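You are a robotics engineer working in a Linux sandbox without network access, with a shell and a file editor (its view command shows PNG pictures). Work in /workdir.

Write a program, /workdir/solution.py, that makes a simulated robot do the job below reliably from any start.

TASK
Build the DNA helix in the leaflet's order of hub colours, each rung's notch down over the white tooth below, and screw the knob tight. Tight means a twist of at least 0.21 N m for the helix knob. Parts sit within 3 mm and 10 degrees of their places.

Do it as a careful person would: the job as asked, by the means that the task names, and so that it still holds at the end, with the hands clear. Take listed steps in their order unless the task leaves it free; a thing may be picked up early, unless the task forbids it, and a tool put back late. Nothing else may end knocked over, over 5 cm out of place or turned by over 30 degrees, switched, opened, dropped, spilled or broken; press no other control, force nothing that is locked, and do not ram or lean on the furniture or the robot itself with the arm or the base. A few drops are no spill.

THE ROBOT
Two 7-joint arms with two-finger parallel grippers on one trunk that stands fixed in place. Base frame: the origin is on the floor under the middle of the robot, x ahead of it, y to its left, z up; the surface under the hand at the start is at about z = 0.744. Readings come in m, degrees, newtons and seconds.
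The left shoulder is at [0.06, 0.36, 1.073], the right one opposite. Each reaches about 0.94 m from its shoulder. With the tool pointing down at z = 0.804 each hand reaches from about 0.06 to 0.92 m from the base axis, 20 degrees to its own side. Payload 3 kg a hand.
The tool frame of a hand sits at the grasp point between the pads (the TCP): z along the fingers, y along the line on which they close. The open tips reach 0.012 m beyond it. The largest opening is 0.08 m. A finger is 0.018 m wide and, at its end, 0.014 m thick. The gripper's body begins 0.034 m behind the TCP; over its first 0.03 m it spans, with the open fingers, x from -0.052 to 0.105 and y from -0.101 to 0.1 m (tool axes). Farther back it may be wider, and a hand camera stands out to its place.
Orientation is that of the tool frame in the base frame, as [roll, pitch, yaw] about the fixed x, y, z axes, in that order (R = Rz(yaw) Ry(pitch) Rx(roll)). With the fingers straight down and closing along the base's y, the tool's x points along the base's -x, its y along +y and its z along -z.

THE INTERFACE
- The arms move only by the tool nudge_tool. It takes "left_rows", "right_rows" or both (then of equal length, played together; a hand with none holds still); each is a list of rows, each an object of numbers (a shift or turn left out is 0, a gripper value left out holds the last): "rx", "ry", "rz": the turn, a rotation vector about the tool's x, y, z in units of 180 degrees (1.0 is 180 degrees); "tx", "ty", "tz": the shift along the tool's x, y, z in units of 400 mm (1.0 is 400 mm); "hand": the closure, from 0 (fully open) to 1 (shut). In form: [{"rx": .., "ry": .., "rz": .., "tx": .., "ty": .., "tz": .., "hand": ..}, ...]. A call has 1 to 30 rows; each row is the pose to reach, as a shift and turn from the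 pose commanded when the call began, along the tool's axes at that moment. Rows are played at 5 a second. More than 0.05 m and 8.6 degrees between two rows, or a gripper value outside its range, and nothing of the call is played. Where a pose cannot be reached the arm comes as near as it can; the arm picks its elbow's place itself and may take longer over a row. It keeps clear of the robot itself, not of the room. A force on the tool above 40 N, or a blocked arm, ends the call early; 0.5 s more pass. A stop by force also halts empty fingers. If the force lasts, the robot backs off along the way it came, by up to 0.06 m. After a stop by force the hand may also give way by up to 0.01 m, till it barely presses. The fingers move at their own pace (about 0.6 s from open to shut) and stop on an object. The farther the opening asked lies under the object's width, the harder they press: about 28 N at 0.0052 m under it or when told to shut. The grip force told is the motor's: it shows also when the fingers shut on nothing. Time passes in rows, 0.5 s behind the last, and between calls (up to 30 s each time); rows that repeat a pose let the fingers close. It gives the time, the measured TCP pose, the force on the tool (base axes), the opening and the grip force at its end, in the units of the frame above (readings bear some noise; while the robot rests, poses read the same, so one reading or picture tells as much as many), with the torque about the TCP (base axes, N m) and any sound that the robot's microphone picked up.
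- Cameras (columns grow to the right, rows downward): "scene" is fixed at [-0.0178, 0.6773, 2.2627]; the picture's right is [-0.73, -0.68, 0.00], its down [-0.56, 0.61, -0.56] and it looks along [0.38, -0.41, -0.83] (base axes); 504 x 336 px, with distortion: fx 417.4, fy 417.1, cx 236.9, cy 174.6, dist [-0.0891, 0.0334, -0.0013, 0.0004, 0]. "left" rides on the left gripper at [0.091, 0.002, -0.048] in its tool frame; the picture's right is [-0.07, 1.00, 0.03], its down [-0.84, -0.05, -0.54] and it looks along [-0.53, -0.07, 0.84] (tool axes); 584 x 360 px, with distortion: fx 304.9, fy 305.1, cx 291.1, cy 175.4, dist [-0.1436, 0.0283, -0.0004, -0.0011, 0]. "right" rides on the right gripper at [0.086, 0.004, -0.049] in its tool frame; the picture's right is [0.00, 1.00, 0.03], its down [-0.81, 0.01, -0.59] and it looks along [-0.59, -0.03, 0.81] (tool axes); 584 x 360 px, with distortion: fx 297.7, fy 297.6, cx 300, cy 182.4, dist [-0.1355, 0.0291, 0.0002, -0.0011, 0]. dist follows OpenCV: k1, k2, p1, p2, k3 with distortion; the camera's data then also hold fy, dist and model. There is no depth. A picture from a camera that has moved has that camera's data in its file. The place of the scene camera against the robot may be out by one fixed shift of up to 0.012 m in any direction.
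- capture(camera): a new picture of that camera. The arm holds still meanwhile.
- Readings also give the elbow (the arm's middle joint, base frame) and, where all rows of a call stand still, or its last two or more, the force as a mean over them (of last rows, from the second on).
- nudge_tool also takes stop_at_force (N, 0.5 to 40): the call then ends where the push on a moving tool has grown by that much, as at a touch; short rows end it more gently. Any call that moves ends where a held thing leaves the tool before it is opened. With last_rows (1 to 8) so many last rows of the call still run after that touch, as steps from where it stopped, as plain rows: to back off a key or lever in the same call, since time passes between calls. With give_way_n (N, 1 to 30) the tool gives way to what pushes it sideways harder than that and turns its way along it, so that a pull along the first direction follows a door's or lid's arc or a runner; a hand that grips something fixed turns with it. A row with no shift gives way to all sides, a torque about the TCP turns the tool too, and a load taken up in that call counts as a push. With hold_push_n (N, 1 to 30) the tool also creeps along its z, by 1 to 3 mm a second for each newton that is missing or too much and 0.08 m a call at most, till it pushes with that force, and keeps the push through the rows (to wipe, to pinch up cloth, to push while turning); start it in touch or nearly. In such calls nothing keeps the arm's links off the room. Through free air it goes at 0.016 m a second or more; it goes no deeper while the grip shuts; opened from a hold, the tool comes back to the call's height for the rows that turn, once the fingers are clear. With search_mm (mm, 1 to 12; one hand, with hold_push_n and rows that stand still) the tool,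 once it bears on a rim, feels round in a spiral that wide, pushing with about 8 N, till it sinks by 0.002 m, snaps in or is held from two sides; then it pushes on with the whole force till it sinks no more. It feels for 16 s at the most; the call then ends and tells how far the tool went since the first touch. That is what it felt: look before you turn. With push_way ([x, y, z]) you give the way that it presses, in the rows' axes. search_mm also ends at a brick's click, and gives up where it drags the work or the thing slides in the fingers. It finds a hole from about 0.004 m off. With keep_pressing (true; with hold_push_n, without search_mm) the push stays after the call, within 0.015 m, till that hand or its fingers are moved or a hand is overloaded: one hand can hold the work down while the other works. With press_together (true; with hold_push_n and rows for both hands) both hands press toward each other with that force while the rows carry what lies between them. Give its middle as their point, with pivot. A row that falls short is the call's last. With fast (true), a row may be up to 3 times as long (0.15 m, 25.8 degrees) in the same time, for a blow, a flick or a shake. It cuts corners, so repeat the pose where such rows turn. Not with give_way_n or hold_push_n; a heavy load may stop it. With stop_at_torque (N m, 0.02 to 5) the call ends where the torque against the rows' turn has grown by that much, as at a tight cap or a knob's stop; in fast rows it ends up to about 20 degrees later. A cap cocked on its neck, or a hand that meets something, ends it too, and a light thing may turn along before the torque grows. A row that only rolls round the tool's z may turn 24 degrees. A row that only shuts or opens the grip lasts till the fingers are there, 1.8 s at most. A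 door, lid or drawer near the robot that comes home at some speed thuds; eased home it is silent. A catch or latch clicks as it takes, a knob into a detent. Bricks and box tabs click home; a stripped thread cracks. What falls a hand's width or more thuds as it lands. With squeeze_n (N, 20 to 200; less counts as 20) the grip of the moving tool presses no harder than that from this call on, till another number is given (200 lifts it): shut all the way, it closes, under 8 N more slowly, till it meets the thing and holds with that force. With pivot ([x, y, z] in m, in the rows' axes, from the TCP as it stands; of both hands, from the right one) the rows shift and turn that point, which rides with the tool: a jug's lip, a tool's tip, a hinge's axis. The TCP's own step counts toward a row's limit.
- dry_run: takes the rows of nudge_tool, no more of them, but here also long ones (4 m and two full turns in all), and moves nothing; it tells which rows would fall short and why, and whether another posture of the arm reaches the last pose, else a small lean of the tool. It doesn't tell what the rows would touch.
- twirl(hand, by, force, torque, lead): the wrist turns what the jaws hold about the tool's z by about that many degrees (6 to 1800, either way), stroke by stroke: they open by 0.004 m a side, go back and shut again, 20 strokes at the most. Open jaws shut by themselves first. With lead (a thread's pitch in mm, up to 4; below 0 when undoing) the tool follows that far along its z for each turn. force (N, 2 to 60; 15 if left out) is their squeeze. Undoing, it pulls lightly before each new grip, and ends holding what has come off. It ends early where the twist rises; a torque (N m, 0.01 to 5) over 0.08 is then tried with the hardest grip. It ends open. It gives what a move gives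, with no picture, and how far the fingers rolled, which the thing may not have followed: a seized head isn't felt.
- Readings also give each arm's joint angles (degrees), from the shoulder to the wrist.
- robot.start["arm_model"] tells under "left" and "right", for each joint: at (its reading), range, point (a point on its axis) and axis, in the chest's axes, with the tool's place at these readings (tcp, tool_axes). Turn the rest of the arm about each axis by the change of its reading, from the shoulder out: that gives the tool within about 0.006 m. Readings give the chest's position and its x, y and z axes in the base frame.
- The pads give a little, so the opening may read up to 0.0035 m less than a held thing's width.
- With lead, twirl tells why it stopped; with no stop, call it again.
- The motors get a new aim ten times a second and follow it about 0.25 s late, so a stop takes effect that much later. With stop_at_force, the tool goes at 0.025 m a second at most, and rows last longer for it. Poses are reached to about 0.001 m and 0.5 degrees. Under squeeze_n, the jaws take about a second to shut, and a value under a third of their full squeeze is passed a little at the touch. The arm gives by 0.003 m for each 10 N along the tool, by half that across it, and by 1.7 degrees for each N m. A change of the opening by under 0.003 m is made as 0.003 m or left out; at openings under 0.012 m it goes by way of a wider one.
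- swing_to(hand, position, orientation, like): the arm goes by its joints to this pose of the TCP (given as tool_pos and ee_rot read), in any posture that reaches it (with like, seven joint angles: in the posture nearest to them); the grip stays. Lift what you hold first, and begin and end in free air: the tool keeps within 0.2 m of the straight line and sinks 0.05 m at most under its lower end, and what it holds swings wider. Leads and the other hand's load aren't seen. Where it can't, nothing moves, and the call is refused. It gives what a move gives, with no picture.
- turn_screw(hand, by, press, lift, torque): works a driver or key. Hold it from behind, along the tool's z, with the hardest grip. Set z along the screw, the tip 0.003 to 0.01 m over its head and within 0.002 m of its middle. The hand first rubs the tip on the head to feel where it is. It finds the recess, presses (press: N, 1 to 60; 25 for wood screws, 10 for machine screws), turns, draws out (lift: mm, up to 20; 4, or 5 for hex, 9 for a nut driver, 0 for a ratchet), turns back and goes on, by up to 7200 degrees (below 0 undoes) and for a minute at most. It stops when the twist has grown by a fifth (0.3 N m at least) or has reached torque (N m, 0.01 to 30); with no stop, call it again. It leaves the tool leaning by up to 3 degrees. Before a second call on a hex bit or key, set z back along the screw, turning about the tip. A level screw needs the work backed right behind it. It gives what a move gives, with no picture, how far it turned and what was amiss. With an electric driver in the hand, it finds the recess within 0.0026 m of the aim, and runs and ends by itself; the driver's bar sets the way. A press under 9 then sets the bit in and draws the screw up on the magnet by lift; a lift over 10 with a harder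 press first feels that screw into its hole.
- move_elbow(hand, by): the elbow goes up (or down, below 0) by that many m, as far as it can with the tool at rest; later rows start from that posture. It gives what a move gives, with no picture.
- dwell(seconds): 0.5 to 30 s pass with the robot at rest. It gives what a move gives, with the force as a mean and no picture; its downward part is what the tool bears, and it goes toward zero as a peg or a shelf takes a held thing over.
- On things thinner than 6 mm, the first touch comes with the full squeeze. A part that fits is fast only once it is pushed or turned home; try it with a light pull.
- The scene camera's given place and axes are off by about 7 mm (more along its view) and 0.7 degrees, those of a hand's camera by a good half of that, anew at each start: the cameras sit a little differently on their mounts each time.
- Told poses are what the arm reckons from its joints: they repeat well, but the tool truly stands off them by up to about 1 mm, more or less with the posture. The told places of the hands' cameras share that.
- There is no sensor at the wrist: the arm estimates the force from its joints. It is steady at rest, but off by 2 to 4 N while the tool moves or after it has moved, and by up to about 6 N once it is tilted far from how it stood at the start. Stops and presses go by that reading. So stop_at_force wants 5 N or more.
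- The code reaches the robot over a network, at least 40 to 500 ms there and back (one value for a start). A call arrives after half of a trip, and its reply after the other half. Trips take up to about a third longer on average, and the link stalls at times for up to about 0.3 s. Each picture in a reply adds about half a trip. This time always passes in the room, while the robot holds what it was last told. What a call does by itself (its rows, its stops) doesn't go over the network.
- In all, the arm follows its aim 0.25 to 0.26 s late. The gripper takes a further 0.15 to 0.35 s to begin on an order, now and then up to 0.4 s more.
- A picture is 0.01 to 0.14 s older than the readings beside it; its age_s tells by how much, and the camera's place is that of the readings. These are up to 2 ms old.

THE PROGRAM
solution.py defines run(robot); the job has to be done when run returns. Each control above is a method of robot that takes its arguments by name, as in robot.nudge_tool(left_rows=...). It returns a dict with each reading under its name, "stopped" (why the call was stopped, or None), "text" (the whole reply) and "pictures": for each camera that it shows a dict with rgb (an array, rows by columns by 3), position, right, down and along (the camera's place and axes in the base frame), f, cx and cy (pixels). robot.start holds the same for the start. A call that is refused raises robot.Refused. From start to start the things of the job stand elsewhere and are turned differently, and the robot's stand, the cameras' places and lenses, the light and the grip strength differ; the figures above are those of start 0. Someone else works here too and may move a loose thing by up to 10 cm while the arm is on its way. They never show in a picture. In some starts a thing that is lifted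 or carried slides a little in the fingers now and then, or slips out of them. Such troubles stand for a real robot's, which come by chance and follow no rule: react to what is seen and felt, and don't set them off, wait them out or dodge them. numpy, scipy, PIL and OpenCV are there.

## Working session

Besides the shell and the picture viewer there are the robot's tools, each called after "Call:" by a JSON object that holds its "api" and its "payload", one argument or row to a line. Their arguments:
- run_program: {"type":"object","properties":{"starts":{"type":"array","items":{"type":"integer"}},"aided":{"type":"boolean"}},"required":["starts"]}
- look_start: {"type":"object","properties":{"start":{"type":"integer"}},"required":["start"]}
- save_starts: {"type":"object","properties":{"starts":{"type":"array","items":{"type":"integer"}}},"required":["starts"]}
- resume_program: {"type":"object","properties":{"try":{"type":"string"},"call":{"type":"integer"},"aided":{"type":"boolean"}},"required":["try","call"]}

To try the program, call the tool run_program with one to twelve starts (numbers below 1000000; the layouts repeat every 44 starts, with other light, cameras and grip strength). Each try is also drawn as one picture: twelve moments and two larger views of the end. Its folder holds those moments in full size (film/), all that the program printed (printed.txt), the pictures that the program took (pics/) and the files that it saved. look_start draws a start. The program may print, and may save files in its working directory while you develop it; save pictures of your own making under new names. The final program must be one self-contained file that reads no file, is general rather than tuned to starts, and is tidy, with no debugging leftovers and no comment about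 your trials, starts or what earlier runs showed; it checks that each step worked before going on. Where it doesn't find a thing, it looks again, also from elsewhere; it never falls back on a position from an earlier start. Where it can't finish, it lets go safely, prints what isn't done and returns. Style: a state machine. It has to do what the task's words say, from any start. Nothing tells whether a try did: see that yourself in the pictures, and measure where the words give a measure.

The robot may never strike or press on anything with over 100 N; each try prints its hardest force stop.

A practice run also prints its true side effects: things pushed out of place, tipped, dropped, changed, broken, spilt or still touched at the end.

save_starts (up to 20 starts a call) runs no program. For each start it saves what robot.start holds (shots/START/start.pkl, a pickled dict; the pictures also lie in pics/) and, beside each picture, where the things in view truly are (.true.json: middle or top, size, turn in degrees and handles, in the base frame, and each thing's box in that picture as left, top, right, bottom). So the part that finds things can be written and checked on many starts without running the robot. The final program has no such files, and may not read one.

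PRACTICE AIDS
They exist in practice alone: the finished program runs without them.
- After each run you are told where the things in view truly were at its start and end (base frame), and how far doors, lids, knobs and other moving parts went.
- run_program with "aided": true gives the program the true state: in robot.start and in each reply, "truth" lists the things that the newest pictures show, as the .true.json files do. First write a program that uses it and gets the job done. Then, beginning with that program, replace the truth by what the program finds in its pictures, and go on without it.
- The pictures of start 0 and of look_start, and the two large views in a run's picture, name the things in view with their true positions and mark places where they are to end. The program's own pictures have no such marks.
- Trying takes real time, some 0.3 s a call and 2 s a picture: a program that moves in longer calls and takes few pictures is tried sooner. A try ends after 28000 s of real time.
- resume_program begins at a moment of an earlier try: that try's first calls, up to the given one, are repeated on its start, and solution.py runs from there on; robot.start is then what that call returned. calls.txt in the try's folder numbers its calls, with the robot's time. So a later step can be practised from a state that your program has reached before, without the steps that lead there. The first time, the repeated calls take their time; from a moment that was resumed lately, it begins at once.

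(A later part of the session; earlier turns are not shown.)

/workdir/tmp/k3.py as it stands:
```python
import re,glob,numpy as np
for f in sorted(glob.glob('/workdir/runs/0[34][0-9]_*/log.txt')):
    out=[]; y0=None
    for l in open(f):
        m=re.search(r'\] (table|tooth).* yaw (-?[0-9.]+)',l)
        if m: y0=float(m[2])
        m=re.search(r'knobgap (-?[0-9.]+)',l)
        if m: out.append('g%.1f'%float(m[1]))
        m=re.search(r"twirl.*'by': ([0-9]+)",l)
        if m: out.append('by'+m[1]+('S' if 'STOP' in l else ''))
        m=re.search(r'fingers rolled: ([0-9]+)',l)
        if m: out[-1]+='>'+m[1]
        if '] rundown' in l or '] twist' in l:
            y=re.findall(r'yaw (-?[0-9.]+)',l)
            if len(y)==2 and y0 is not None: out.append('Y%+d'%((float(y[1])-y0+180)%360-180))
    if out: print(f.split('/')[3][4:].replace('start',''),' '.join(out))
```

```bash
cd /workdir && sed -n 520,1038p src/p4_job.py
```

```text
            raise Trouble("the stand is not where it was")
        room.stand.p = fit.frame.p
        if level == RUNG_COUNT or self.stand_yaw_known and self.go_on() is State.CHECK_RUNG:
            yaw = room.stand.yaw
        elif level == 0:
            yaw = find_tooth(views, room.stand.p)
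        else:
            top = find_threaded(views, self.place_of(level - 1), room.stand.p)
            yaw = top and top.yaw - TWIST * (level - 1)
        if yaw is None:
            raise Trouble("the topmost tooth is not to be seen")
        room.stand.yaw = yaw
        self.stand_measured = self.stand_yaw_known = True
        return self.go_on()

    def close_views(self, place, turns, tilts):
        """Yields the nearer hand's views of the place from these sides."""
        arm = self.nearest_first(place)[0]
        for turn in turns:
            shot = self.look(arm, place, (0.2, 0.24, 0.28, 0.33), turn * arm.sign, tilts)
            if shot:
                yield arm.develop(shot, self.room.screens())

    def look_down(self, place):
        """A steep, close view, which brings the rungs and trays there up to date."""
        room = self.room
        view = next(self.close_views(place, (0.0, 60.0, -60.0), (-8.0, 5.0, 18.0)), None)
        if view is None:
            raise Trouble(f"no camera gets a view of {place.round(3)}")
        for tray in room.trays:
            fit = fit_outline([view], TRAY_PARTS, tray.frame, flat_spread(0.003, 1.0))
            if fit.seen > 60 and fit.support > 0.35:
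                tray.p, tray.yaw = fit.frame.p, upright(fit.frame).yaw
        seen = find_rungs(view, place, 0.13, 0.13, room.ground)
        room.rungs = seen + [old for old in room.rungs if not any(map(old.is_like, seen))]
        if len(room.rungs) + len(room.stack) > RUNG_COUNT:
            raise Trouble("a rung has been moved")
        return view

    def look_round(self, place):
        return list(self.close_views(place, (-65.0, 0.0, 65.0), (22.0, 12.0, 0.0)))

    def look_at_rung(self, sought):
        """The rung as a close look finds it. One view will do if it plainly lies flat, face up."""
        room, view = self.room, self.look_down(sought.p)
        listed = min((rung for rung in room.rungs if rung.colour == sought.colour),
                     key=lambda rung: gap(rung.p, sought.p))
        plain = listed is not sought and not sought.roll and gap(listed.p, sought.p) < 0.01
        if plain and not self.wary and lettering([view], listed) > 0:
            return listed
        support, rung = rung_as_it_lies([view, *self.look_round(sought.p)], listed)
        if support < 0.4:
            self.looked_in_vain.append(sought.p)
            raise Trouble(f"the {sought.name} is not where it was")
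        flat = Thing(room.ground(rung.p), rung.yaw, rung.colour)
        low = rung.middle[2] < flat.middle[2] + 0.002
        if low and abs(rung.roll) < 15.0 and abs(rung.lean) < 3.0:
            rung = flat
        room.remove(listed)
        room.add(rung)
        return rung

    def look_at_knob(self, sought):
        """The knob as a close look finds it."""
        room, views = self.room, self.look_round(sought.p)
        self.look_down(sought.p)
        for place in views and find_knobs(views, sought.p, 0.04, 0.04, 0.0):
            support, knob = knob_as_it_lies(views, room.ground(place))
            if support > 0.5 and room.is_free(knob.p, 0.02):
                room.knob = knob
                return knob
        self.looked_in_vain.append(sought.p)
        raise Trouble("the knob is not where it was")

    # ---- fetching
    def place_of(self, level):
        """The part of this level as it is to sit on the stand."""
        colour = self.order[level] if level < RUNG_COUNT else ""
        return Thing(self.room.seat(level), self.room.stand.yaw + TWIST * level, colour)

    def hover(self, arm, grip, goal):
        """The pose that has the goal's part just over the rod's tip."""
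        rise = self.room.table + ROD_TOP + HOVER - goal.p[2]
        return arm.unwound(grip.on(goal)).shifted(UP * rise)

    def can_lead(self, arm, grip, goal, margin):
        """Whether the hand can go with this grip all the way along the rod."""
        obstacles = self.room.obstacles(without=self.room.stand)
        seated = arm.unwound(grip.on(goal))
        return all(arm.reaches(pose, margin, LEAST_BEND)
                   and obstacles.clearance(arm, pose, grip.opening) > margin
                   for pose in (seated, *seated.towards(self.hover(arm, grip, goal), 0.02, 90.0)))

    def placing_cost(self, arm, grip, goal):
        if not self.can_lead(arm, grip, goal, 0.003):
            return np.inf
        seated = arm.unwound(grip.on(goal))
        watching, _ = next(self.watch_posts(arm, grip, goal), (np.inf, None))
        return (abs(arm.twist(seated)) / 200 + 5 * max(0.06 - arm.spare_reach(seated), 0.0)
                + max(EASY_BEND - arm.bend(seated), 0.0) / 10 + watching)

    def placings(self, goal):
        """The (arm, grip) pairs that can bring the goal's part down the rod, the best first."""
        grips = THREADING_GRIPS if goal.colour else [SCREWING_GRIP]
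        options = [(min(self.placing_cost(arm, grip, way) for way in goal.turnings()), arm, grip)
                   for arm, grip in product(self.arms, grips)]
        options.sort(key=lambda option: option[0])
        return [(arm, grip) for cost, arm, grip in options if cost < min(options[0][0] + 0.5, 10)]

    def watch_posts(self, placer, grip, goal):
        """Yields (cost, pose) for the other hand to see the held part and the rod from the side."""
        watcher, hub = self.other(placer), self.room.stand.p + UP * (ROD_TOP + HOVER + 0.008)
        hover, seated = self.hover(placer, grip, goal), placer.unwound(grip.on(goal))
        hand = hand_cloud(grip.width)
        spots = hover.frame(hand[:, :3])

        def cost(stance):
            distance, yaw, tilt = stance
            return abs(abs(yaw - hover.yaw) - 90) / 60 + 5 * (distance - 0.28) + abs(tilt - 32) / 60

        yaws = hover.yaw + np.outer((-1, 1), np.arange(45, 151, 15)).ravel()
        stances = product((0.28, 0.32, 0.37, 0.43, 0.5), yaws, (32.0, 42.0, 52.0, 22.0))
        for stance in sorted(stances, key=cost):
            pose = watcher.facing(hub - UP * 0.03, *stance)
            eye = pose.frame(watcher.mount.p)
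            sight = np.linspace(eye, hub + unit(eye - hub) * HUB_RADIUS, 40)
            if (watcher.reaches(pose, 0.01)
                    and min(watcher.apart(pose, placer, held) for held in (hover, seated)) > 0.05
                    and np.min(np.linalg.norm(sight[:, None] - spots, axis=2) - hand[:, 3]) > 0.004
                    and next(self.vantages(watcher, hub - UP * 0.03, [stance]), None)):
                yield cost(stance), pose

    def plan_fetch(self, thing, placings, room):
        """How to take the thing: straight to the rod if a placing hand can grip it as it lies,
        else to a place on the table where one can. None if it is out of reach."""
        obstacles, emptied = room.obstacles(), room.obstacles(without=thing)
        level = thing.tipped(0.0).around(thing.middle) if thing.colour else thing.tipped(0.0)

        def ways(arm, grip, margin=MARGINS[0]):
            free = [way for way in (level if thing.fallen else thing).turnings()
                    if self.can_grip(arm, grip, way, obstacles, margin)]
            return sorted(free, key=lambda way: abs(arm.twist(arm.unwound(grip.on(way)))))

        for arm, grip in [] if thing.lean or thing.roll else placings:
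            for way in ways(arm, grip):
                return Plan(-1.0, arm, grip, way, None)
        targets = list(islice(self.layings(*placings[0], level, emptied), 70))
        for margin, grip, arm in product(MARGINS, carrying_grips(bool(thing.colour)),
                                         self.nearest_first(thing.p)):
            for way, target in product(ways(arm, grip, margin)[:1], targets):
                for turned_target in target.turnings():
                    if self.can_lay(arm, grip, turned_target, emptied):
                        return Plan(grip.cost + 10 * MARGINS.index(margin), arm, grip, way,
                                    turned_target)
        return None

    def plan_righting(self, thing):
        """How to take a fallen thing and set it down as near to upright as the hand can turn it."""
        emptied = self.room.obstacles(without=thing)
        holds = [(arm, grip, way) for tilt, arm, way
                 in product(RIGHTING_TILTS, self.nearest_first(thing.p), thing.turnings())
                 for grip in righting_grips(way, tilt) if self.can_grip(arm, grip, way, emptied)]
        for angle, (arm, grip, way) in product(np.arange(0.0, abs(thing.fallen) + 10, 10.0), holds):
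            tipped = way.tipped(np.copysign(angle, way.fallen))
            if min(RIGHTING_TILTS) <= grip.on(tipped).tilt <= max(RIGHTING_TILTS):
                for target in self.layings(arm, grip, tipped, emptied, spots=6):
                    return Plan(0.0, arm, grip, way, target)
        return None

    def can_wait(self, thing, placings):
        """Low for a thing that is easy to take now, or that the growing stack will shut in."""
        later = replace(self.room, stack=[thing] * RUNG_COUNT)
        plans = [self.plan_fetch(thing, placings, room) for room in (self.room, later)]
        cost_now, cost_later = (plan.cost if plan else 40.0 for plan in plans)
        return cost_now - 0.5 * cost_later

    def fetch(self):
        room, goal = self.room, self.place_of(len(self.room.stack))
        placings = self.placings(goal)
        if not placings or self.spare_over(room.stand.p) < 0.0:
            return State.DRAW_NEAR
        things = [thing for thing in (*room.rungs, room.knob)
                  if thing and thing.colour == goal.colour]
        if not things:
            raise Trouble(f"no {goal.name} is to be seen")
        if self.lost_at is None:
            thing = min(things, key=lambda thing: self.can_wait(thing, placings))
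        else:
            thing, self.lost_at = min(things, key=lambda thing: gap(thing.p, self.lost_at)), None
        thing = self.look_at_rung(thing) if thing.colour else self.look_at_knob(thing)
        plan = thing.fallen and self.plan_righting(thing) or self.plan_fetch(thing, placings, room)
        if plan is None:
            self.slide_clear(thing)
            raise Trouble(f"the {goal.name} could not be gripped where it lay")
        self.park(self.other(plan.arm))
        if not self.pick_up(plan.arm, plan.grip, plan.thing):
            raise Trouble(f"the {goal.name} did not come into the hand")
        if plan.target:
            self.put_down(plan.arm, plan.target)
            return State.FETCH
        self.placer = plan.arm
        self.goal = min(goal.turnings(),
                        key=lambda way: self.placing_cost(plan.arm, plan.grip, way))
        return State.ALIGN

    def spare_over(self, foot):
        """How much reach the nearer arm has to spare over the knob, if the stand is there."""
        arm = self.nearest_first(foot)[0]
        top = foot + SCREWING_GRIP.local.p + UP * (ROD_TOP + ABOVE)
        return arm.spare_reach(Pose(top, bearing(top - arm.shoulder)))

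    def draw_near(self):
        """Takes a stand that is out of reach by its rod, and sets it a little nearer."""
        room, arm = self.room, self.nearest_first(self.room.stand.p)[0]
        outward, others = bearing(room.stand.p - arm.shoulder), Obstacles(room.loose_solids(), 0.0)
        feet = [room.stand.p - heading(outward + turn) * way
                for way in (0.04, 0.025, 0.012) for turn in range(-75, 76, 15)]
        foot = max((foot for foot in feet if others.distance(foot[None])[0] > BASE_RADIUS + 0.004),
                   key=self.spare_over, default=None)
        poses = [pinch(room.stand.p, outward, tilt, max(ROD_TOP - 0.025, room.stack_top() + 0.004))
                 for tilt in (20.0, 30.0, 40.0)]
        pose = next((pose for pose in poses if arm.reaches(pose.shifted(UP * ABOVE), 0.01)), None)
        if foot is None or pose is None:
            raise Trouble("the stand is out of reach")
        self.park(self.other(arm))
        arm.spread(0.03)
        self.travel(arm, pose.shifted(UP * ABOVE), within=0.001)
        if arm.feel_to(pose) and abs(arm.spread(0.0) - 2 * ROD_RADIUS) < 0.0035:
            lifted = pose.shifted(UP * 0.014)
            arm.move(lifted, step=0.003, within=0.008)
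            arm.feel_to(lifted.shifted(foot - room.stand.p))
            arm.feel_to(arm.aim.at_height(pose.p[2] - 0.004), step=0.001, force=30.0)
            room.stand.p, self.stand_measured = foot, False
        self.let_go(arm, 0.03)
        self.patience -= 8
        return State.SURVEY

    # ---- bringing a part down the rod
    def sight_rod(self, view):
        """The level direction across this view, and how far the rod shows off its place."""
        room, seat = self.room, self.goal.p
        across, offset = rod_offset(view, room.stand.p, seat[2] - room.table + 0.006)
        base = fit_outline([view], BASE_PARTS + room.stack_parts(), room.stand.frame,
                           flat_spread(0.001, 0.0))
        gone = offset is None or base.seen > 70 and base.support < 0.33
        if gone and not self.missed_before(seat):
            self.missed_at.append(seat)
            self.stand_measured = False
            raise Trouble("the rod is not where it was")
        return across, offset or 0.0

    def sight_held(self, view):
        """The held part's frame in the other hand's view, if it still sits well in the fingers."""
        placer = self.placer
        self.check_hold(placer)
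        expected = placer.held_frame()
        fit = fit_thing([view], parts_of(placer.held), expected,
                        (0.004, 0.0002, 0.003, 0.3, 4.0, 0.3), placer.fingers(0.001))
        slide = expected.inverse() @ fit.frame
        if fit.support < 0.35 or np.abs(slide.p).max() > 0.004 or slide.R[2, 2] < np.cos(0.09):
            raise Trouble(f"the {placer.held.name} has slid in the fingers")
        return fit.frame

    def levelled(self, pose, held):
        """The pose, tilted about the hub so that a rung that has tipped in the fingers comes
        level. A cocked rung jams on the rod."""
        placer, sag = self.placer, np.degrees(held.R[:, 2] @ heading(pose.yaw))
        if abs(sag) < 1.6 or not self.goal.colour:
            return pose
        local = Pose.of(held.inverse() @ placer.tool(), placer.grip.local.yaw)
        placer.grip = replace(placer.grip, local=local)
        hub = local.frame.inverse()(UP * HUB_HEIGHT / 2)
        level = replace(pose, tilt=max(pose.tilt + sag, THREADING_TILT - 2.5))
        return level.shifted(pose.frame(hub) - level.frame(hub))

    def align(self):
        """Brings the held part over the rod, going by both hands' cameras."""
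        placer, watcher, goal = self.placer, self.other(self.placer), self.goal
        hover = self.hover(placer, placer.grip, goal)
        self.travel(placer, hover.shifted(UP * 0.02))
        placer.move(hover, step=0.01, within=0.001)
        self.check_hold(placer)
        posts = islice(self.watch_posts(placer, placer.grip, goal), 12)
        vantage = next((pose for _, pose in posts if self.route(watcher, pose)), None)
        if vantage is None:
            raise Trouble(f"the {watcher.side} hand gets no view of the rod")
        self.travel(watcher, vantage)
        shot = watcher.snap()
        held = self.sight_held(watcher.develop(shot))
        side, side_offset = self.sight_rod(watcher.develop(shot, placer.fingers(0.001)))
        load = moved(parts_of(placer.held), placer.held_frame())
        front, front_offset = self.sight_rod(placer.view(load))
        offset = np.linalg.solve(np.array([side, front, UP]), (side_offset, front_offset, 0.0))
        entry = self.levelled(hover, held).shifted(
            TRUST * (goal.p + offset - held.p) - heading(hover.yaw) * AIM_SHORT * bool(goal.colour))
        self.entry = entry.at_height(self.hover(placer, placer.grip, goal).p[2])
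        return State.THREAD

    def feel_in(self, start, depth, spacing, tries):
        """Takes the held part down by this depth, trying places round the start till it goes.
        The knob may meet its thread a little sooner."""
        placer = self.placer
        for step in SEARCH[:tries]:
            over = start.shifted(turned(start.yaw) @ (*step, 0.0) * spacing)
            placer.move(placer.aim.at_height(start.p[2]), over, step=0.005)
            self.check_hold(placer)
            if (placer.feel_to(over.shifted(-UP * depth), step=0.0012, force=6.0)
                    or not self.goal.colour and start.p[2] - placer.aim.p[2] > depth - 0.004):
                return True
        return False

    def thread(self):
        """Feels for the rod's tip with the held part, leads the part down, and lets go. A rung
        also has to pass the shoulder under the rod's thread."""
        placer, goal = self.placer, self.goal
        sunk = self.feel_in(self.entry, HOVER + 0.007, 0.0015, 33)
        held = self.sight_held(self.other(placer).view())
        if not sunk or held.p[2] > self.room.table + ROD_TOP - 0.0005:
            self.stand_measured = False
            raise Trouble(f"the {goal.name} did not go on to the rod")
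        placer.move(self.levelled(placer.aim, held))
        if goal.colour and self.feel_in(placer.aim.shifted(UP * (0.01 - THREAD_LENGTH)),
                                        0.008, 0.001, 11):
            sink = goal.p[2] - placer.held_frame().p[2]
            seated = replace(placer.aim, p=placer.tool().p + UP * sink)
            placer.feel_to(seated.shifted(UP * 0.008), step=0.005)
            placer.feel_to(seated, step=0.001, force=6.0)
            self.led_home = placer.holds() and placer.miss(seated) < 0.002
        placer.spread(placer.grip.opening)
        placer.held = placer.grip = None
        placer.move(placer.aim.backed_off(0.075), step=0.012, within=0.02)
        placer.resume()
        return State.CHECK_RUNG if goal.colour else State.CHECK_KNOB

    def check_rung(self):
        """Makes sure that the newest rung sits down over the tooth. One glance will do for a
        rung that was led all the way on to another one. A rung that stays askew after it was
        turned shows where the tooth truly is."""
        room, goal = self.room, self.place_of(len(self.room.stack))
        glance, self.led_home, rung = self.led_home and room.stack, False, None
        if glance:
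            self.open_hand(self.placer)
            fit = fit_threaded([self.placer.view()], goal, room.stand.p)
            if fit.support > 0.4 and fit.seen > 40 and fit.frame.p[2] - goal.p[2] < PROUD:
                rung = goal
        room.rod_taken = True
        rung = rung or find_threaded(self.views_of(goal.p), goal, room.stand.p)
        if rung is None:
            return self.not_on_rod(goal)
        turn = wrap(rung.yaw - goal.yaw)
        if rung.p[2] - goal.p[2] > PROUD or abs(turn) > (3 * ASKEW if self.misfit else ASKEW):
            self.misfit = rung
            return State.RESEAT
        room.stand.yaw += turn - np.clip(turn, -ASKEW, ASKEW)
        room.stack.append(goal)
        room.rod_taken = self.wary = False
        self.misfit, self.patience = None, PATIENCE
        return State.FETCH

    def not_on_rod(self, goal):
        """The stand may have been moved, so this is believed only right after a survey."""
        if self.came_from not in (State.SURVEY, State.MEASURE_STAND):
            raise Trouble(f"the {goal.name} is not to be seen on the rod")
        self.room.rod_taken = False
        return State.FETCH

    def views_of(self, target):
        """Views of a point on the rod's axis from several sides."""
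        sides = ((40.0, (10, 20, 0)), (-15.0, (0, 10, 20)), (-70.0, (10, 20, 0)))
        shots = [(arm, self.look(arm, target, (0.2, 0.23, 0.26, 0.3), turn * arm.sign, tilts))
                 for arm, (turn, tilts) in product(self.arms, sides)]
        views = [arm.develop(shot) for arm, shot in shots if shot]
        if not views:
            raise Trouble("no camera gets a view of the stand")
        return views

    def reseat(self):
        """Turns a rung to its place with the fingers loosely round its bar; one that rides on
        the tooth goes to and fro, for its notch to find it. Lifting would jam it on the rod."""
        rung, goal = self.misfit, self.place_of(len(self.room.stack))
        print(f"The {rung.name} does not yet sit right.")
        turn = np.clip(wrap(goal.yaw - rung.yaw), -40.0, 40.0)
        turns = [turn + np.copysign(SLACK, turn)]
        if abs(turn) < 40.0 and rung.p[2] - goal.p[2] > PROUD:
            turns = [turn + 12, turn - 12, turn + SLACK]
        ways = [rung]
        for yaw in rung.yaw + np.array(turns):
            steps = int(abs(yaw - ways[-1].yaw) / 1.5) + 2
            ways += [replace(rung, yaw=yaw) for yaw in np.linspace(ways[-1].yaw, yaw, steps)]
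        for arm, grip in product(self.nearest_first(rung.p), THREADING_GRIPS):
            poses = [arm.unwound(grip.on(way)) for way in ways]
            if all(self.can_lead(arm, grip, way, 0.002) for way in ways[::4]):
                self.park(self.other(arm))
                arm.spread(grip.opening)
                self.travel(arm, poses[0].backed_off(0.075), within=0.001)
                if arm.feel_to(poses[0]):
                    arm.spread(0.016)
                    arm.play(poses, stop_at_force=12.0)
                    arm.spread(grip.opening)
                arm.move(arm.aim.backed_off(0.075), step=0.012)
                self.patience -= 8
                return State.CHECK_RUNG
        raise Trouble(f"no hand gets at the {rung.name}")

    # ---- the knob
    def take_knob(self, turn):
        """Brings the open fingers round the knob on the rod, with this much of the wrist's
        clockwise travel in hand beyond the middle, and feels that it is there. They take it
        high up, or they might catch the top rung's tooth and drag the rungs round."""
        goal = self.place_of(RUNG_COUNT)
        arm = self.nearest_first(goal.p)[0]
        pose = SCREWING_GRIP.on(goal).shifted(UP * (max(self.knob_gap, 0.0) + OVER_TOOTH))
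        pose = replace(pose, yaw=pose.yaw - arm.twist(pose) + turn)
        self.park(self.other(arm))
        arm.spread(SCREWING_GRIP.opening)
        self.travel(arm, pose.shifted(UP * ABOVE), within=0.001)
        there = arm.feel_to(pose) and abs(arm.spread(0.0) - SCREWING_GRIP.width) < 0.0035
        arm.spread(SCREWING_GRIP.opening)
        if not there:
            raise Trouble("the fingers do not get round the knob")
        return arm, pose

    def run_down(self):
        """Spins the knob down to just short of its seat, with a light squeeze."""
        arm, pose = self.take_knob(0.0)
        left, last_joint = 360.0 * self.knob_gap / PITCH - 60.0, arm.reading("joint angles")[-1]
        while left > 45.0:
            if arm.call("twirl", hand=arm.side, by=min(left, 1440.0), lead=1000 * PITCH, force=8):
                break
            left -= max(arm.readings["fingers rolled"], 360.0)
        # The hand may end half a turn on, and only the last joint tells which way round.
        wound = arm.sign * (arm.reading("joint angles")[-1] - last_joint)
        arm.aim = Pose.of(arm.tool(), pose.yaw + wound)
        arm.spread(SCREWING_GRIP.opening)
        arm.move(arm.aim.shifted(UP * ABOVE), pose.shifted(UP * ABOVE))
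        self.patience -= 5
        return State.CHECK_KNOB

    def tighten(self):
        """One stroke with the full grip, pressing the stand on to the table. The twist is the
        wrist's torque over what it reads with open fingers, as a mean over four small turns."""
        arm, pose = self.take_knob(60.0)

        def stroke(**options):
            for _ in range(24):
                arm.play([replace(arm.aim, yaw=arm.aim.yaw - 5.0)] * 3, **options)
                yield arm.reading("torque")[2]

        idle = np.mean(list(stroke()))
        arm.move(pose, within=0.001)
        arm.spread(0.0)
        arm.play([arm.aim] * 8, hold_push_n=10.0)
        torques, twist = [], 0.0
        for torque in stroke(hold_push_n=10.0):
            torques.append(torque - idle)
            twist = max(twist, sum(torques[-4:]) / 4)
            slid_down = pose.p[2] - arm.tool().p[2] > 0.0045
            if twist >= SURELY_TIGHT or slid_down:
                break
        self.twists.append(twist)
        arm.spread(SCREWING_GRIP.opening)
        arm.resume()
        self.let_go(arm, OPEN)
        self.patience -= 3
        return State.CHECK_KNOB

    def check_knob(self):
        """Sees how far the knob stands over the top rung, and what it still needs. Weak fingers
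        slip before it is surely tight; then it has to prove tight in two strokes."""
        room, goal = self.room, self.place_of(RUNG_COUNT)
        room.rod_taken = True
        shots = [(arm, self.look(arm, goal.p, (0.22, 0.26, 0.3), turn, (35.0, 27.0, 20.0)))
                 for arm, turn in product(self.arms, (-25.0, 25.0))]
        views = [arm.develop(shot) for arm, shot in shots if shot]
        fits = [fit_outline(views, KNOB_PARTS, placed(goal.p + UP * lift),
                            (0.002, 0.002, 0.003, 0, 0, 0)) for lift in (0.0, 0.004, 0.008, 0.012)]
        fit = max(fits, key=lambda fit: fit.support)
        if fit.support < 0.4:
            return self.not_on_rod(goal)
        room.stand.p[:2] = fit.frame.p[:2]
        rung = self.place_of(RUNG_COUNT - 1)
        top = fit_outline(views, parts_of(rung), rung.frame, (0.001, 0.001, 0.003, 0, 0, 8.0),
                          moved(KNOB_PARTS, fit.frame), LONG_REACHES)
        seat = (top.frame if top.support > 0.4 else rung).p[2] + HUB_HEIGHT
        self.knob_gap = float(fit.frame.p[2] - seat)
        if self.came_from is State.THREAD:
            self.patience = PATIENCE
        if self.knob_gap > PROUD:
            return State.RUN_DOWN
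        twist = max(self.twists, default=0.0)
        if twist < SURELY_TIGHT and sum(stroke >= TIGHT for stroke in self.twists) < 2:
            return State.TIGHTEN
        for arm in self.arms:
            self.park(arm)
        print(f"The helix is built, and the knob took a twist of {twist:.2f} N m.")
        return State.DONE

    # ---- when something has gone wrong
    def recover(self):
        self.wary = True
        self.empty_hands()
        for arm in self.arms:
            self.park(arm)
        return State.SURVEY

    def give_up(self):
        try:
            self.empty_hands()
            for arm in self.arms:
                self.park(arm)
        except Trouble as trouble:
            print(f"The hands are not clear: {trouble}")
        print(f"Not done: {RUNG_COUNT - len(self.room.stack)} rungs are still to be set, "
              "and the knob is not tight.")
        return State.DONE


def run(robot):
    Job(robot).run()
```

```bash
cd /workdir && cat dev.py | head -150; python tmp/k3.py 2>&1 | tail -30 | cut -c1-300
```

```text
# ======================= development logging only (never part of the final file)
import pickle, time, traceback, inspect, builtins
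np.set_printoptions(precision=4, suppress=True, linewidth=200)
_log = open('log.txt', 'w'); _T = {'truth': [], 'n': 0, 'job': None, 'clock': 0, 'state': ''}
def L(*a):
    _log.write(f"[{_T['n']} {_T['clock']:.0f}s] " + ' '.join(str(x) for x in a) + '\n'); _log.flush()
def print(*a):
    e = __import__('sys').exc_info()[1]
    if e and not isinstance(e, Trouble): L('EXC', traceback.format_exc())
    L('PRINT', *a); builtins.print(f"[{_T['n']}]", *a)
def near_truth(p, name='helix rung'):
    T = [t for t in _T['truth'] if t['name'] == name]
    return min(T, key=lambda t: np.linalg.norm(np.array(t['centre']) - p - UP * .009)) if T else None
def brief(t): return None if t is None else f"{t['centre']} yaw {t['yaw']} tilt {t['tilt']} z {t['foot_top_z']}"
class Spy:
    def __init__(s, r): s.r = r; s.start = r.start; s.Refused = r.Refused
    def __getattr__(s, name):
        def f(**k):
            rep = getattr(s.r, name)(**k); _T['n'] += 1
            if rep.get('truth'):
                old = {(t['name'], tuple(t['centre'])) for t in _T['truth']}
                _T['truth'] = rep['truth']
            _T['clock'] = rep.get('clock', _T['clock'])
            if name == 'capture':
                _T['pic'] = _T.get('pic', 0) + 1; L('  capture', k['camera'], _T['pic'])
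                if _T['job']:
                    d = _plain(_T['job']); d.update(pic=rep['pictures'][k['camera']], hand=k['camera'], state=_T['state'], who=[f.function for f in inspect.stack()[1:9]])
                    pickle.dump(d, open(f"cap_{_T['n']:04d}_{_T['state']}_{k['camera']}.pkl", 'wb'))
            else:
                h = k.get('hand') or ('left' if 'left_rows' in k else 'right')
                o = {a: b for a, b in k.items() if not a.endswith('rows')}
                L('   ', name[:5], h[0], len(k.get(h + '_rows', [])), o, rep[h + '_tool_pos'], rep[h + '_ee_rot'], 'F', rep[h + '_wrist_force'], 'T', rep[h + '_torque'], 'op', rep[h + '_opening'], 'J', [round(x) for x in rep[h + '_joint angles']], ('STOP ' + rep['stopped'][:90]) if rep['stopped'] else '', [(t['yaw']) for n in ('helix knob', 'helix stand') for t in _T['truth'] if t['name'] == n] if _T['state'] == 'tighten' else '')
                extra = [l for l in rep['text'].split('\n') if l and not l.startswith(('left', 'right', 'clock', 'chest', 'truth'))]
                if extra and (name != 'nudge_tool' or any(w in rep['text'] for w in ('sound', 'short', 'heard', 'sank'))): L('     TEXT', ' | '.join(extra)[:500])
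            return rep
        return f
def spy_on(owner, name, after):
    real = owner[name] if isinstance(owner, dict) else getattr(owner, name)
    def f(*a, **k):
        r = real(*a, **k)
        try: after(r, *a, **k)
        except Exception: L('logfail', name, traceback.format_exc(limit=2))
        return r
    if isinstance(owner, dict): owner[name] = f
    else: setattr(owner, name, f)
def _state(name):
    real = getattr(Job, name)
    def f(self):
        _T['job'] = self; _T['state'] = name; L('STATE', name, 'level', len(self.room.stack))
        try: pickle.dump(_plain(self), open(f"st_{_T['n']:04d}_{name}.pkl", 'wb'))
        except Exception: L('nopickle', traceback.format_exc(limit=1))
        return real(self)
    setattr(Job, name, f)
def _enc(v):
    if isinstance(v, State): return ('State', v.name)
    if isinstance(v, Arm): return ('Arm', v.side)
    if isinstance(v, Frame): return ('Frame', v.R, v.p)
    if isinstance(v, Pose): return ('Pose', v.p, v.yaw, v.tilt, v.roll)
    if isinstance(v, Thing): return ('Thing', {k: _enc(x) for k, x in v.__dict__.items()})
    if isinstance(v, Grip): return ('Grip', {k: _enc(x) for k, x in v.__dict__.items()})
    if isinstance(v, Room): return ('Room', {k: _enc(x) for k, x in v.__dict__.items()})
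    if isinstance(v, (list, deque)): return [_enc(x) for x in v]
    return v
def _plain(job):
    return {'job': {k: _enc(v) for k, v in job.__dict__.items() if k not in ('arms', 'survey_shots')},
            'arms': [{k: _enc(v) for k, v in a.__dict__.items() if k not in ('robot', 'readings')} for a in job.arms],
            'readings': {k: v for k, v in job.arms[0].readings.items() if k.startswith(('left_', 'right_', 'chest'))}, 'truth': _T['truth']}
for _s in State:
    if hasattr(Job, _s.name.lower()): _state(_s.name.lower())
G = globals()
def _stock(r, job, shots):
    R = job.room
    L('stock', r, len(R.rungs), 'rungs', len(R.trays), 'trays; stand', R.stand and R.stand.p, 'knob', R.knob and R.knob.p, 'true', brief(near_truth(np.zeros(3), 'helix knob')))
spy_on(Job, 'take_stock', _stock)
spy_on(Job, 'feel_table', lambda r, job, arm: L('table', arm.side, round(r, 4), brief(near_truth(np.zeros(3), 'helix stand'))))
spy_on(G, 'fit_mounts', lambda r, s: L('mount', r and [f.p for f in r], Counter(x[0] for x in s)))
spy_on(G, 'read_header', lambda r, *a: L('header', r and (''.join(c[0] for c in r[0]), r[1].p)))
spy_on(G, 'find_tooth', lambda r, v, foot: L('tooth', r, len(v), foot, brief(near_truth(foot, 'helix stand'))))
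spy_on(G, 'rod_offset', lambda r, *a: L('rod', r[0], r[1] if r[1] is None else round(r[1] * 1000, 2)))
for _n in ('look_at_rung', 'look_at_knob'): spy_on(Job, _n, lambda r, job, t: L('close', r.colour, r.p, round(r.yaw, 1), round(r.lean), round(r.roll), 'true', brief(near_truth(r.p, 'helix rung' if r.colour else 'helix knob'))))
spy_on(Job, 'pick_up', lambda r, job, arm, g, t: L('pick', r, arm.side, 'w', g.width, 'tilt', g.local.tilt, 'op', g.opening, 'cost', round(g.cost, 2), 'true', brief(near_truth(t.p + UP * .05, 'helix rung' if t.colour else 'helix knob'))))
def _fit(r, views, parts, frame, spread, screens=()):
    who = inspect.stack()[2].function
    if who != 'find_rungs':
        d = frame.inverse() @ r.frame
        L('fit', who, 'd', (d.p * 1000).round(1), Rotation.from_matrix(d.R).as_rotvec(degrees=True).round(1), 'sup', round(r.support, 2), r.seen, '| at', r.frame.p, round(bearing(r.frame.R[:, 0]), 1), 'true', brief(near_truth(r.frame.p, 'helix knob' if len(parts) == 2 else 'helix rung')))
spy_on(G, 'fit_thing', _fit)
spy_on(G, 'find_threaded', lambda r, v, g, f: L('found_threaded', r, bar_match(v, g.p + UP * BAR_HIGH, g.colour).max()))
def _thr(r, views, goal, foot):
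    d = goal.frame.inverse() @ r.frame
    L('threaded', goal.colour, len(views), round(r.support, 2), r.seen, d and ((d.p * 1000).round(1), Rotation.from_matrix(d.R).as_rotvec(degrees=True).round(1)), 'true', brief(near_truth(goal.p)), 'goal yaw', round(wrap(goal.yaw), 1))
spy_on(G, 'fit_threaded', _thr)
def _lost(r, arm):
    if arm.held is not None and not r and not _T.get('lost'): _T['lost'] = 1; L('LOST', arm.held.name, arm.reading('opening'))
    if r: _T['lost'] = 0
spy_on(Arm, 'holds', _lost)
def _odd(r, job, shots):
    for t in _T['truth']:
        if t['name'] in ('helix rung', 'helix knob', 'helix stand') and t['tilt']: L('ODD', t['name'], brief(t))
spy_on(Job, 'take_stock', _odd)
spy_on(Job, 'tighten', lambda r, job: L('twist', job.twists, brief(near_truth(np.zeros(3), 'helix knob')), brief(near_truth(np.zeros(3), 'helix stand'))))
spy_on(Job, 'run_down', lambda r, job: L('rundown', brief(near_truth(np.zeros(3), 'helix knob')), brief(near_truth(np.zeros(3), 'helix stand'))))
spy_on(Job, 'check_knob', lambda r, job: L('knobgap', round(job.knob_gap * 1000, 2), r, brief(near_truth(np.zeros(3), 'helix knob'))))
spy_on(Job, 'feel_in', lambda r, job, st, d, sp, n: L('feel_in', n, r, (turned(st.yaw).T @ (job.placer.aim.p - st.p) / sp)[:2].round()))
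spy_on(G, 'rung_as_it_lies', lambda r, v, h: L('lies', len(v), round(r[0], 2), r[1].middle, round(r[1].yaw), round(r[1].lean, 1), round(r[1].roll, 1), 'letters', round(lettering(v, r[1]), 2)))
spy_on(Job, 'plan_righting', lambda r, j, k: L('righting', r and (r.arm.side, round(r.grip.on(r.thing).tilt), round(r.grip.on(r.target).tilt), round(r.target.lean + r.target.roll), r.grip.local.p)))
spy_on(Job, 'untangle', lambda r, j, a: L('UNTANGLE', a.side))
_run = run
def run(robot):
    t0 = time.process_time()
    try: _run(Spy(robot))
    except Exception: L(traceback.format_exc()); builtins.print(traceback.format_exc()[-150:])
    L('END cpu', round(time.process_time() - t0), 'MB', __import__('resource').getrusage(0).ru_maxrss // 1024); builtins.print('calls', _T['n'], 'clock', _T['clock'])
26 g6.6 by1440>1070 by893>880 Y+0 g0.3 Y+0 g-0.2 Y+0 g-0.6 Y+0 g-0.6
34 g8.0 by1440>1020 by1345>900 by445S>266 by85S>36 Y-2 g-0.2 Y-2 g-0.2 Y-4 g-0.1 Y-5 g-0.0
36 g6.7 by1440>1050 by943>900 Y+0 g-0.1 Y+0 g-0.5 Y+0 g-1.1 Y+0 g-1.1
39 g7.3 by1440>1050 by1099>900 by199>200 Y+0 g0.0 Y+0 g-0.1
41 g7.4 by1440>1050 by1131>900 by231>231 Y+0 g-0.2 Y-3 g-0.1
43 g7.1 by1440>1050 by1064>900 by164>164 Y+0 g-0.1 Y+0 g-0.8
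99 g7.5 by1440>1050 by1175>900 by275>275 Y-8 g-0.3 Y-8 g-0.2
34 by180S>8
176 g6.7 by1440>1050 by929>900 Y+0 g-0.0 Y+0 g-0.7 Y+0 g-0.9 Y+0 g-0.9
180 g6.6 by1440>1050 by922>900 Y+0 g-0.6 Y+0 g-0.8 Y+0 g-1.2 Y-3 g-1.3
181 g7.4 by1440>1050 by1134>900 by234>234 Y+0 g-0.4 Y+0 g-0.6
186 g7.3 by1440>1080 by1079>900 by179>180 g0.0 Y+0 g-0.0
192 g7.3 by1440>1070 by1097>900 by197>198 Y+0 g-0.2 Y+0 g-0.3
193 g6.5 by1440>1070 by857>858 Y+0 g-0.2 Y+0 g-0.7 Y+0 g-1.1 Y+0 g-1.1
194 g7.2 by1440>1050 by1083>900 by183>184 Y+0 g-0.5 Y+0 g-0.7 Y-3 g-0.6
208 g7.0 by1440>1050 by1041>900 by141>141 Y+0 g-0.0 Y+0 g-0.3
30 g7.9 by1440>1050 by1275>900 by375S>296 Y-1 g-0.1 Y-1 g-0.0
34 g7.1 by1440>1080 by1030>900 by130>130 Y-1 g-0.2 Y-1 g-0.5
38 g7.2 by1440>1060 by1060>900 by160>160 Y+0 g-0.7 Y-1 g-0.8
40 g8.2 by1440>1050 by1380>890 by490S>275 by130S>15 Y-13 g0.3 Y-13 g0.4
192 g7.4 by1440>1050 by1152>900 by252>252 g-0.4 g-0.4
194 g8.3 by1440>1050 by1281>900 by381S>243 Y+0 g0.4 Y-2 g0.4 Y-2 g0.4
4401 g7.9 by1440>1050 by1166>900 by266>266 Y+0 g2.8 by731S>30 Y+0 g2.6 by681S>22 Y+0 g2.8 by740S>23 Y-1 g2.2 by580S>25 Y-1 g3.0 by796S>29 Y-1 g2.7 by720S>38 Y-2 g1.9 by496S>22 Y-2 g2.8 by748S>22 Y-4 g2.9 by772S>38 Y-4 g1.8 by448S>22 Y-4 g2.4 by621S>16 Y-4 g2.5 by645S>22 Y-4 g2.7 by708S>22 Y-4 g2.6 b
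4403 g8.3 by1440>1060 by1274>900 by374S>248 Y+0 g-0.3 Y+0 g-0.2
4449 g8.9 by1440>1050 by1440>900 by559S>236 Y+0 g0.7 Y+0 g0.5
4451 g8.3 by1440>1060 by1260>900 by360S>284 Y-4 g0.3 Y-4 g0.2
4499 g8.4 by1440>1050 by1322>900 by422S>312 Y+0 g0.5 Y+0 g0.0
4547 g7.8 by1440>1050 by1149>920 by229>230 Y+0 g-0.3 Y-1 g0.0
4737 g8.3 by1440>1050 by1272>900 by372S>285 Y+0 g-0.2 Y-1 g-0.2
4833 g8.3 by1440>1080 by1262>900 by362S>260 Y+0 g0.2 Y+0 g0.2
```

```bash
cd /workdir && grep -E "knobgap|rundown" runs/042_start4401/log.txt | head -8 | cut -c1-260; cat off.py; ls runs/042_start4401 | grep check_knob | head -20; grep -E "mount|table" runs/042_start4401/log.txt | head
```

```text
[871 1333s] knobgap 7.91 State.RUN_DOWN [0.765, -0.042, 0.934] yaw -10.0 tilt 0 z [0.924, 0.945]
[885 1506s] rundown [0.765, -0.042, 0.927] yaw -60.0 tilt 0 z [0.916, 0.937] [0.765, -0.042, 0.836] yaw -98.0 tilt 0 z [0.741, 0.932]
[904 1537s] knobgap 2.75 State.RUN_DOWN [0.765, -0.042, 0.927] yaw -60.0 tilt 0 z [0.916, 0.937]
[917 1582s] rundown [0.765, -0.042, 0.927] yaw -60.0 tilt 0 z [0.916, 0.937] [0.765, -0.042, 0.836] yaw -98.0 tilt 0 z [0.741, 0.932]
[937 1614s] knobgap 2.58 State.RUN_DOWN [0.765, -0.042, 0.927] yaw -60.0 tilt 0 z [0.916, 0.937]
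[949 1658s] rundown [0.765, -0.042, 0.927] yaw -60.0 tilt 0 z [0.916, 0.937] [0.765, -0.042, 0.836] yaw -98.0 tilt 0 z [0.741, 0.932]
[969 1688s] knobgap 2.78 State.RUN_DOWN [0.765, -0.042, 0.927] yaw -60.0 tilt 0 z [0.916, 0.937]
[981 1733s] rundown [0.765, -0.042, 0.927] yaw -60.0 tilt 0 z [0.916, 0.937] [0.765, -0.042, 0.836] yaw -99.0 tilt 0 z [0.741, 0.932]
# offline: rebuild a Job from a pickled state
exec(open('/workdir/vt.py').read())
def _dec(v, arms=None):
    if isinstance(v, list): return [_dec(x, arms) for x in v]
    if isinstance(v, tuple) and v and isinstance(v[0], str):
        k = v[0]
        if k == 'Arm': return arms[v[1] == 'right']
        if k == 'State': return State[v[1]]
        if k == 'Frame': return Frame(v[1], v[2])
        if k == 'Pose': return Pose(*v[1:])
        if k in ('Thing', 'Grip', 'Room'): return globals()[k](**{a: _dec(b, arms) for a, b in v[1].items()})
    return v
def load_job(path):
    d = pickle.load(open(path, 'rb'))
    job = Job.__new__(Job); arms = [Arm.__new__(Arm), Arm.__new__(Arm)]
    for a, s in zip(arms, d['arms']):
        a.failed_poses = []; a.__dict__.update({k: _dec(v, arms) for k, v in s.items()}); a.readings = d['readings']
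    job.wary = False; job.lost_at = None; job.missed_at = []; job.looked_in_vain = []
    job.__dict__.update({k: _dec(v, arms) for k, v in d['job'].items()}); job.arms = arms; job.truth = d['truth']
    return job
from PIL import Image
def load_shot(job, path, opening=0.08):
    pic = json.load(open(path[:-4] + '.json')); pic['rgb'] = np.array(Image.open(path).convert('RGB'))
    arm = job.arms['right' in os.path.basename(path)]
    tool = told_frame(pic) @ arm.mount.inverse()
    return arm, (pic, moved(finger_parts(opening, 0.006), tool))
def load_view(job, path, screens=(), opening=0.08):
    arm, shot = load_shot(job, path, opening); return arm.develop(shot, screens)

def load_cap(path):
    job = load_job(path); d = pickle.load(open(path, 'rb'))
    arm = job.arms[d['hand'] == 'right']; job.who = d['who']; job.n = int(os.path.basename(path)[4:8])
    shot = (d['pic'], moved(finger_parts(float(arm.reading('opening')), 0.006), arm.tool()))
    return job, arm, shot
def caps(run, pat='*'): return sorted(glob.glob(f'/workdir/runs/{run}/cap_*_{pat}.pkl'))
def near_truth(job, p, name='helix rung'):
    T = [t for t in job.truth if t['name'] == name]
    return min(T, key=lambda t: np.linalg.norm(np.array(t['centre']) - p - UP * .009)) if T else None
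cap_0855_check_knob_left.pkl
cap_0859_check_knob_left.pkl
cap_0867_check_knob_right.pkl
cap_0871_check_knob_right.pkl
cap_0889_check_knob_left.pkl
cap_0893_check_knob_left.pkl
cap_0900_check_knob_right.pkl
cap_0904_check_knob_right.pkl
cap_0921_check_knob_left.pkl
cap_0925_check_knob_left.pkl
cap_0933_check_knob_right.pkl
cap_0937_check_knob_right.pkl
cap_0953_check_knob_left.pkl
cap_0957_check_knob_left.pkl
cap_0965_check_knob_right.pkl
cap_0969_check_knob_right.pkl
cap_0985_check_knob_left.pkl
cap_0989_check_knob_left.pkl
cap_0997_check_knob_right.pkl
cap_1001_check_knob_right.pkl
[24 35s] table right 0.7412 [0.765, -0.042, 0.836] yaw -98.0 tilt 0 z [0.741, 0.932]
[69 84s] mount [array([-0.0016, -0.0018,  0.0007]), array([ 0.0067,  0.0047, -0.0123])] Counter({0: 48, 1: 45})
[69 84s] mount [array([ 0.0002, -0.0002,  0.0003]), array([-0.0001, -0.0002,  0.0002])] Counter({0: 45, 1: 42})
```

```bash
cd /workdir && cat src/p1_geometry.py | sed -n 1,197p
```

```text
"""Builds the DNA helix in the leaflet's order and screws the knob tight.

Each rung is fetched from its tray and laid on the bare table, taken again by one bar with
the hand leaning away from the hub (so that the hand passes the rod), lined up over the rod
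while the other hand's camera watches, and led all the way down on to the tooth below.
The knob is set on the same way, spun down, and tightened by the wrist's torque reading.
The state machine is the class Job at the end of the file.
Lengths are in metres, angles in degrees, and places in the base frame unless told otherwise.
"""
from collections import Counter, deque, namedtuple
from dataclasses import dataclass, field, replace
from enum import Enum, auto
from functools import cached_property, lru_cache
from heapq import heappop, heappush
from itertools import count, islice, product

import cv2
import numpy as np
from scipy.ndimage import gaussian_filter1d, maximum_filter1d
from scipy.optimize import least_squares
from scipy.spatial.transform import Rotation

# ---------------------------------------------------------------------------- the kit
# A rung's own frame: origin under the hub, the bar of the hub's colour along -x, the notch
# along -y. The stand's frame is that of the lowest rung, at the height of the table.
RUNG_COUNT = 10
TWIST, NOTCH = 36.0, -90.0
HUB_RADIUS, HUB_HEIGHT, HOLE_RADIUS = 0.016, 0.015, 0.0045
BAR_ROOT, BAR_END, BAR_HALF, BAR_LOW, BAR_HIGH = 0.0155, 0.049, 0.0056, 0.002, 0.0116
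RUNG_HALF, CAP_ORBIT, CAP_HALF = 0.058, 0.053, 0.0165
TOOTH_ORBIT, TOOTH_HEIGHT = 0.012, 0.004
BASE_RADIUS, BASE_HEIGHT, COLLAR_TOP = 0.0648, 0.0145, 0.026
ROD_RADIUS, ROD_TOP, THREAD_LENGTH, PITCH = 0.004, 0.191, 0.016, 0.00125
KNOB_RADIUS, KNOB_HEIGHT, STEM_RADIUS, STEM_HEIGHT = 0.016, 0.021, 0.007, 0.007
HEAD_RADIUS, HEAD_MIDDLE, FALLEN_LEAN = 0.0146, 0.014, 44.0
TRAY_HALF, TRAY_FLOOR, TRAY_RIM, TRAY_WALL = (0.155, 0.1125), 0.004, 0.016, 0.003
SHEET_WIDTH, SHEET_LEAN = 0.42, 28.0
HEADER_HEIGHT, HEADER_END, LETTER_SIZE = 0.2545, 0.18, 0.00784
PARTNER = {"red": "green", "green": "red", "blue": "yellow", "yellow": "blue"}
# For each paint: its hue, how far off that it still counts, and its chroma in poor light.
PAINTS = {"red": (33.0, 40.0, 0.22), "yellow": (78.0, 40.0, 0.22),
          "green": (157.0, 60.0, 0.18), "blue": (251.0, 60.0, 0.21)}
TRAY_HUE = 72.0

# ---------------------------------------------------------------------------- geometry
UP = np.array([0.0, 0.0, 1.0])
FINGERS_DOWN = np.diag([-1.0, 1.0, -1.0])


def wrap(angle):
    return (angle + 180.0) % 360.0 - 180.0


def unit(vector):
    return vector / np.linalg.norm(vector)


def heading(angle):
    """The level unit vector(s) at this bearing."""
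    angle = np.radians(angle)
    return np.stack([np.cos(angle), np.sin(angle), np.zeros_like(angle)], axis=-1)


def bearing(vector):
    return np.degrees(np.arctan2(vector[1], vector[0]))


def gap(a, b):
    """The level distance between two points."""
    return float(np.hypot(a[0] - b[0], a[1] - b[1]))


def turned(yaw=0.0, pitch=0.0, roll=0.0):
    """Rz(yaw) Ry(pitch) Rx(roll)."""
    angles = np.radians([yaw, pitch, roll])
    (cz, cy, cx), (sz, sy, sx) = np.cos(angles), np.sin(angles)
    return np.array([[cz * cy, cz * sy * sx - sz * cx, cz * sy * cx + sz * sx],
                     [sz * cy, sz * sy * sx + cz * cx, sz * sy * cx - cz * sx],
                     [-sy, cy * sx, cy * cx]])


class Frame(namedtuple("Frame", "R p")):
    """A rigid placement: axes as the columns of R, origin p."""

    def __call__(self, points):
        return np.asarray(points) @ self.R.T + self.p

    def __matmul__(self, inner):
        return Frame(self.R @ inner.R, self(inner.p))

    def inverse(self):
        return Frame(self.R.T, -self.R.T @ self.p)

    def offset(self, other):
        """How far the two frames lie apart, a degree counting as 1.5 mm."""
        turn = np.degrees(Rotation.from_matrix(self.R.T @ other.R).magnitude())
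        return max(np.linalg.norm(self.p - other.p), 0.0015 * turn)


def placed(p, yaw=0.0, pitch=0.0, roll=0.0):
    return Frame(turned(yaw, pitch, roll), np.asarray(p, float))


@dataclass(eq=False)
class Thing:
    """Something at rest: p is the point under its middle, as low as it reaches. A fallen thing
    may lean about its y and roll about its x."""
    p: np.ndarray
    yaw: float = 0.0
    colour: str = ""
    lean: float = 0.0
    roll: float = 0.0

    @property
    def frame(self):
        if not self.lean and not self.roll:
            return placed(self.p, self.yaw)
        return (placed(self.middle, self.yaw, self.lean, self.roll)
                @ placed(-UP * (HUB_HEIGHT / 2 if self.colour else HEAD_MIDDLE)))

    @property
    def middle(self):
        """The middle of a rung's hub, or of the knob's head."""
        *level, cosine = turned(0.0, self.lean, self.roll)[:, 2]
        sine = np.hypot(*level)
        if self.colour:
            return self.p + UP * (HUB_RADIUS * sine + HUB_HEIGHT / 2 * abs(cosine))
        return self.p + UP * max(STEM_RADIUS * sine + HEAD_MIDDLE * cosine,
                                 HEAD_RADIUS * sine + (HEAD_MIDDLE - STEM_HEIGHT) * abs(cosine))

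    @property
    def fallen(self):
        """The angle by which it has fallen over; 0 if it would come to rest upright."""
        angle = self.roll if self.colour else self.lean
        return angle if abs(angle) > 25.0 else 0.0

    def around(self, middle):
        return replace(self, p=self.p + middle - self.middle)

    def tipped(self, angle):
        """The same thing if it had fallen over by this angle."""
        return replace(self, lean=0.0, roll=angle) if self.colour else replace(self, lean=angle)

    @property
    def name(self):
        return f"{self.colour} rung" if self.colour else "knob"

    def is_like(self, other):
        """Whether both are sightings of the same thing. A fallen rung may lie across another."""
        alike = self.colour == other.colour and abs(wrap(self.yaw - other.yaw)) < 25.0
        return gap(self.p, other.p) < (0.028 if alike else 0.01)

    def turnings(self):
        """All ways to tell how it lies; there are several for the knob, as it is round."""
        if self.colour:
            return [self]
        if self.lean % 180:
            return [self, replace(self, yaw=self.yaw + 180.0, lean=-self.lean)]
        return [replace(self, yaw=yaw) for yaw in range(0, 360, 20)]


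@dataclass(frozen=True, eq=False)
class Pose:
    """A place of the TCP. At yaw 0 the hand's camera looks along +x; a positive tilt swings
    the fingers forward, which brings the camera down. Yaw counts on past a half turn."""
    p: np.ndarray
    yaw: float
    tilt: float = 0.0
    roll: float = 0.0

    @staticmethod
    def of(frame, near):
        """The pose of a tool's frame, with its yaw counted near the one given."""
        angles = Rotation.from_matrix(frame.R @ FINGERS_DOWN).as_euler("ZYX", degrees=True)
        return Pose(frame.p, near + wrap(angles[0] - near), -angles[1], angles[2])

    @cached_property
    def frame(self):
        return Frame(turned(self.yaw, -self.tilt, self.roll) @ FINGERS_DOWN, self.p)

    def shifted(self, shift):
        return replace(self, p=self.p + shift)

    def at_height(self, z):
        return self.shifted(UP * (z - self.p[2]))

    def backed_off(self, distance):
        return self.shifted(-self.frame.R[:, 2] * distance)

    def towards(self, goal, step, turn):
        """Evenly spaced poses up to the goal, no more than step and turn apart."""
        swing = np.array([goal.yaw - self.yaw, goal.tilt - self.tilt, goal.roll - self.roll])
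        shift = goal.p - self.p
        steps = int(np.ceil(max(np.linalg.norm(shift) / step, np.linalg.norm(swing) / turn, 1)))
        start = np.array([self.yaw, self.tilt, self.roll])
        return [Pose(self.p + shift * share, *(start + swing * share))
                for share in np.arange(1, steps + 1) / steps]
```

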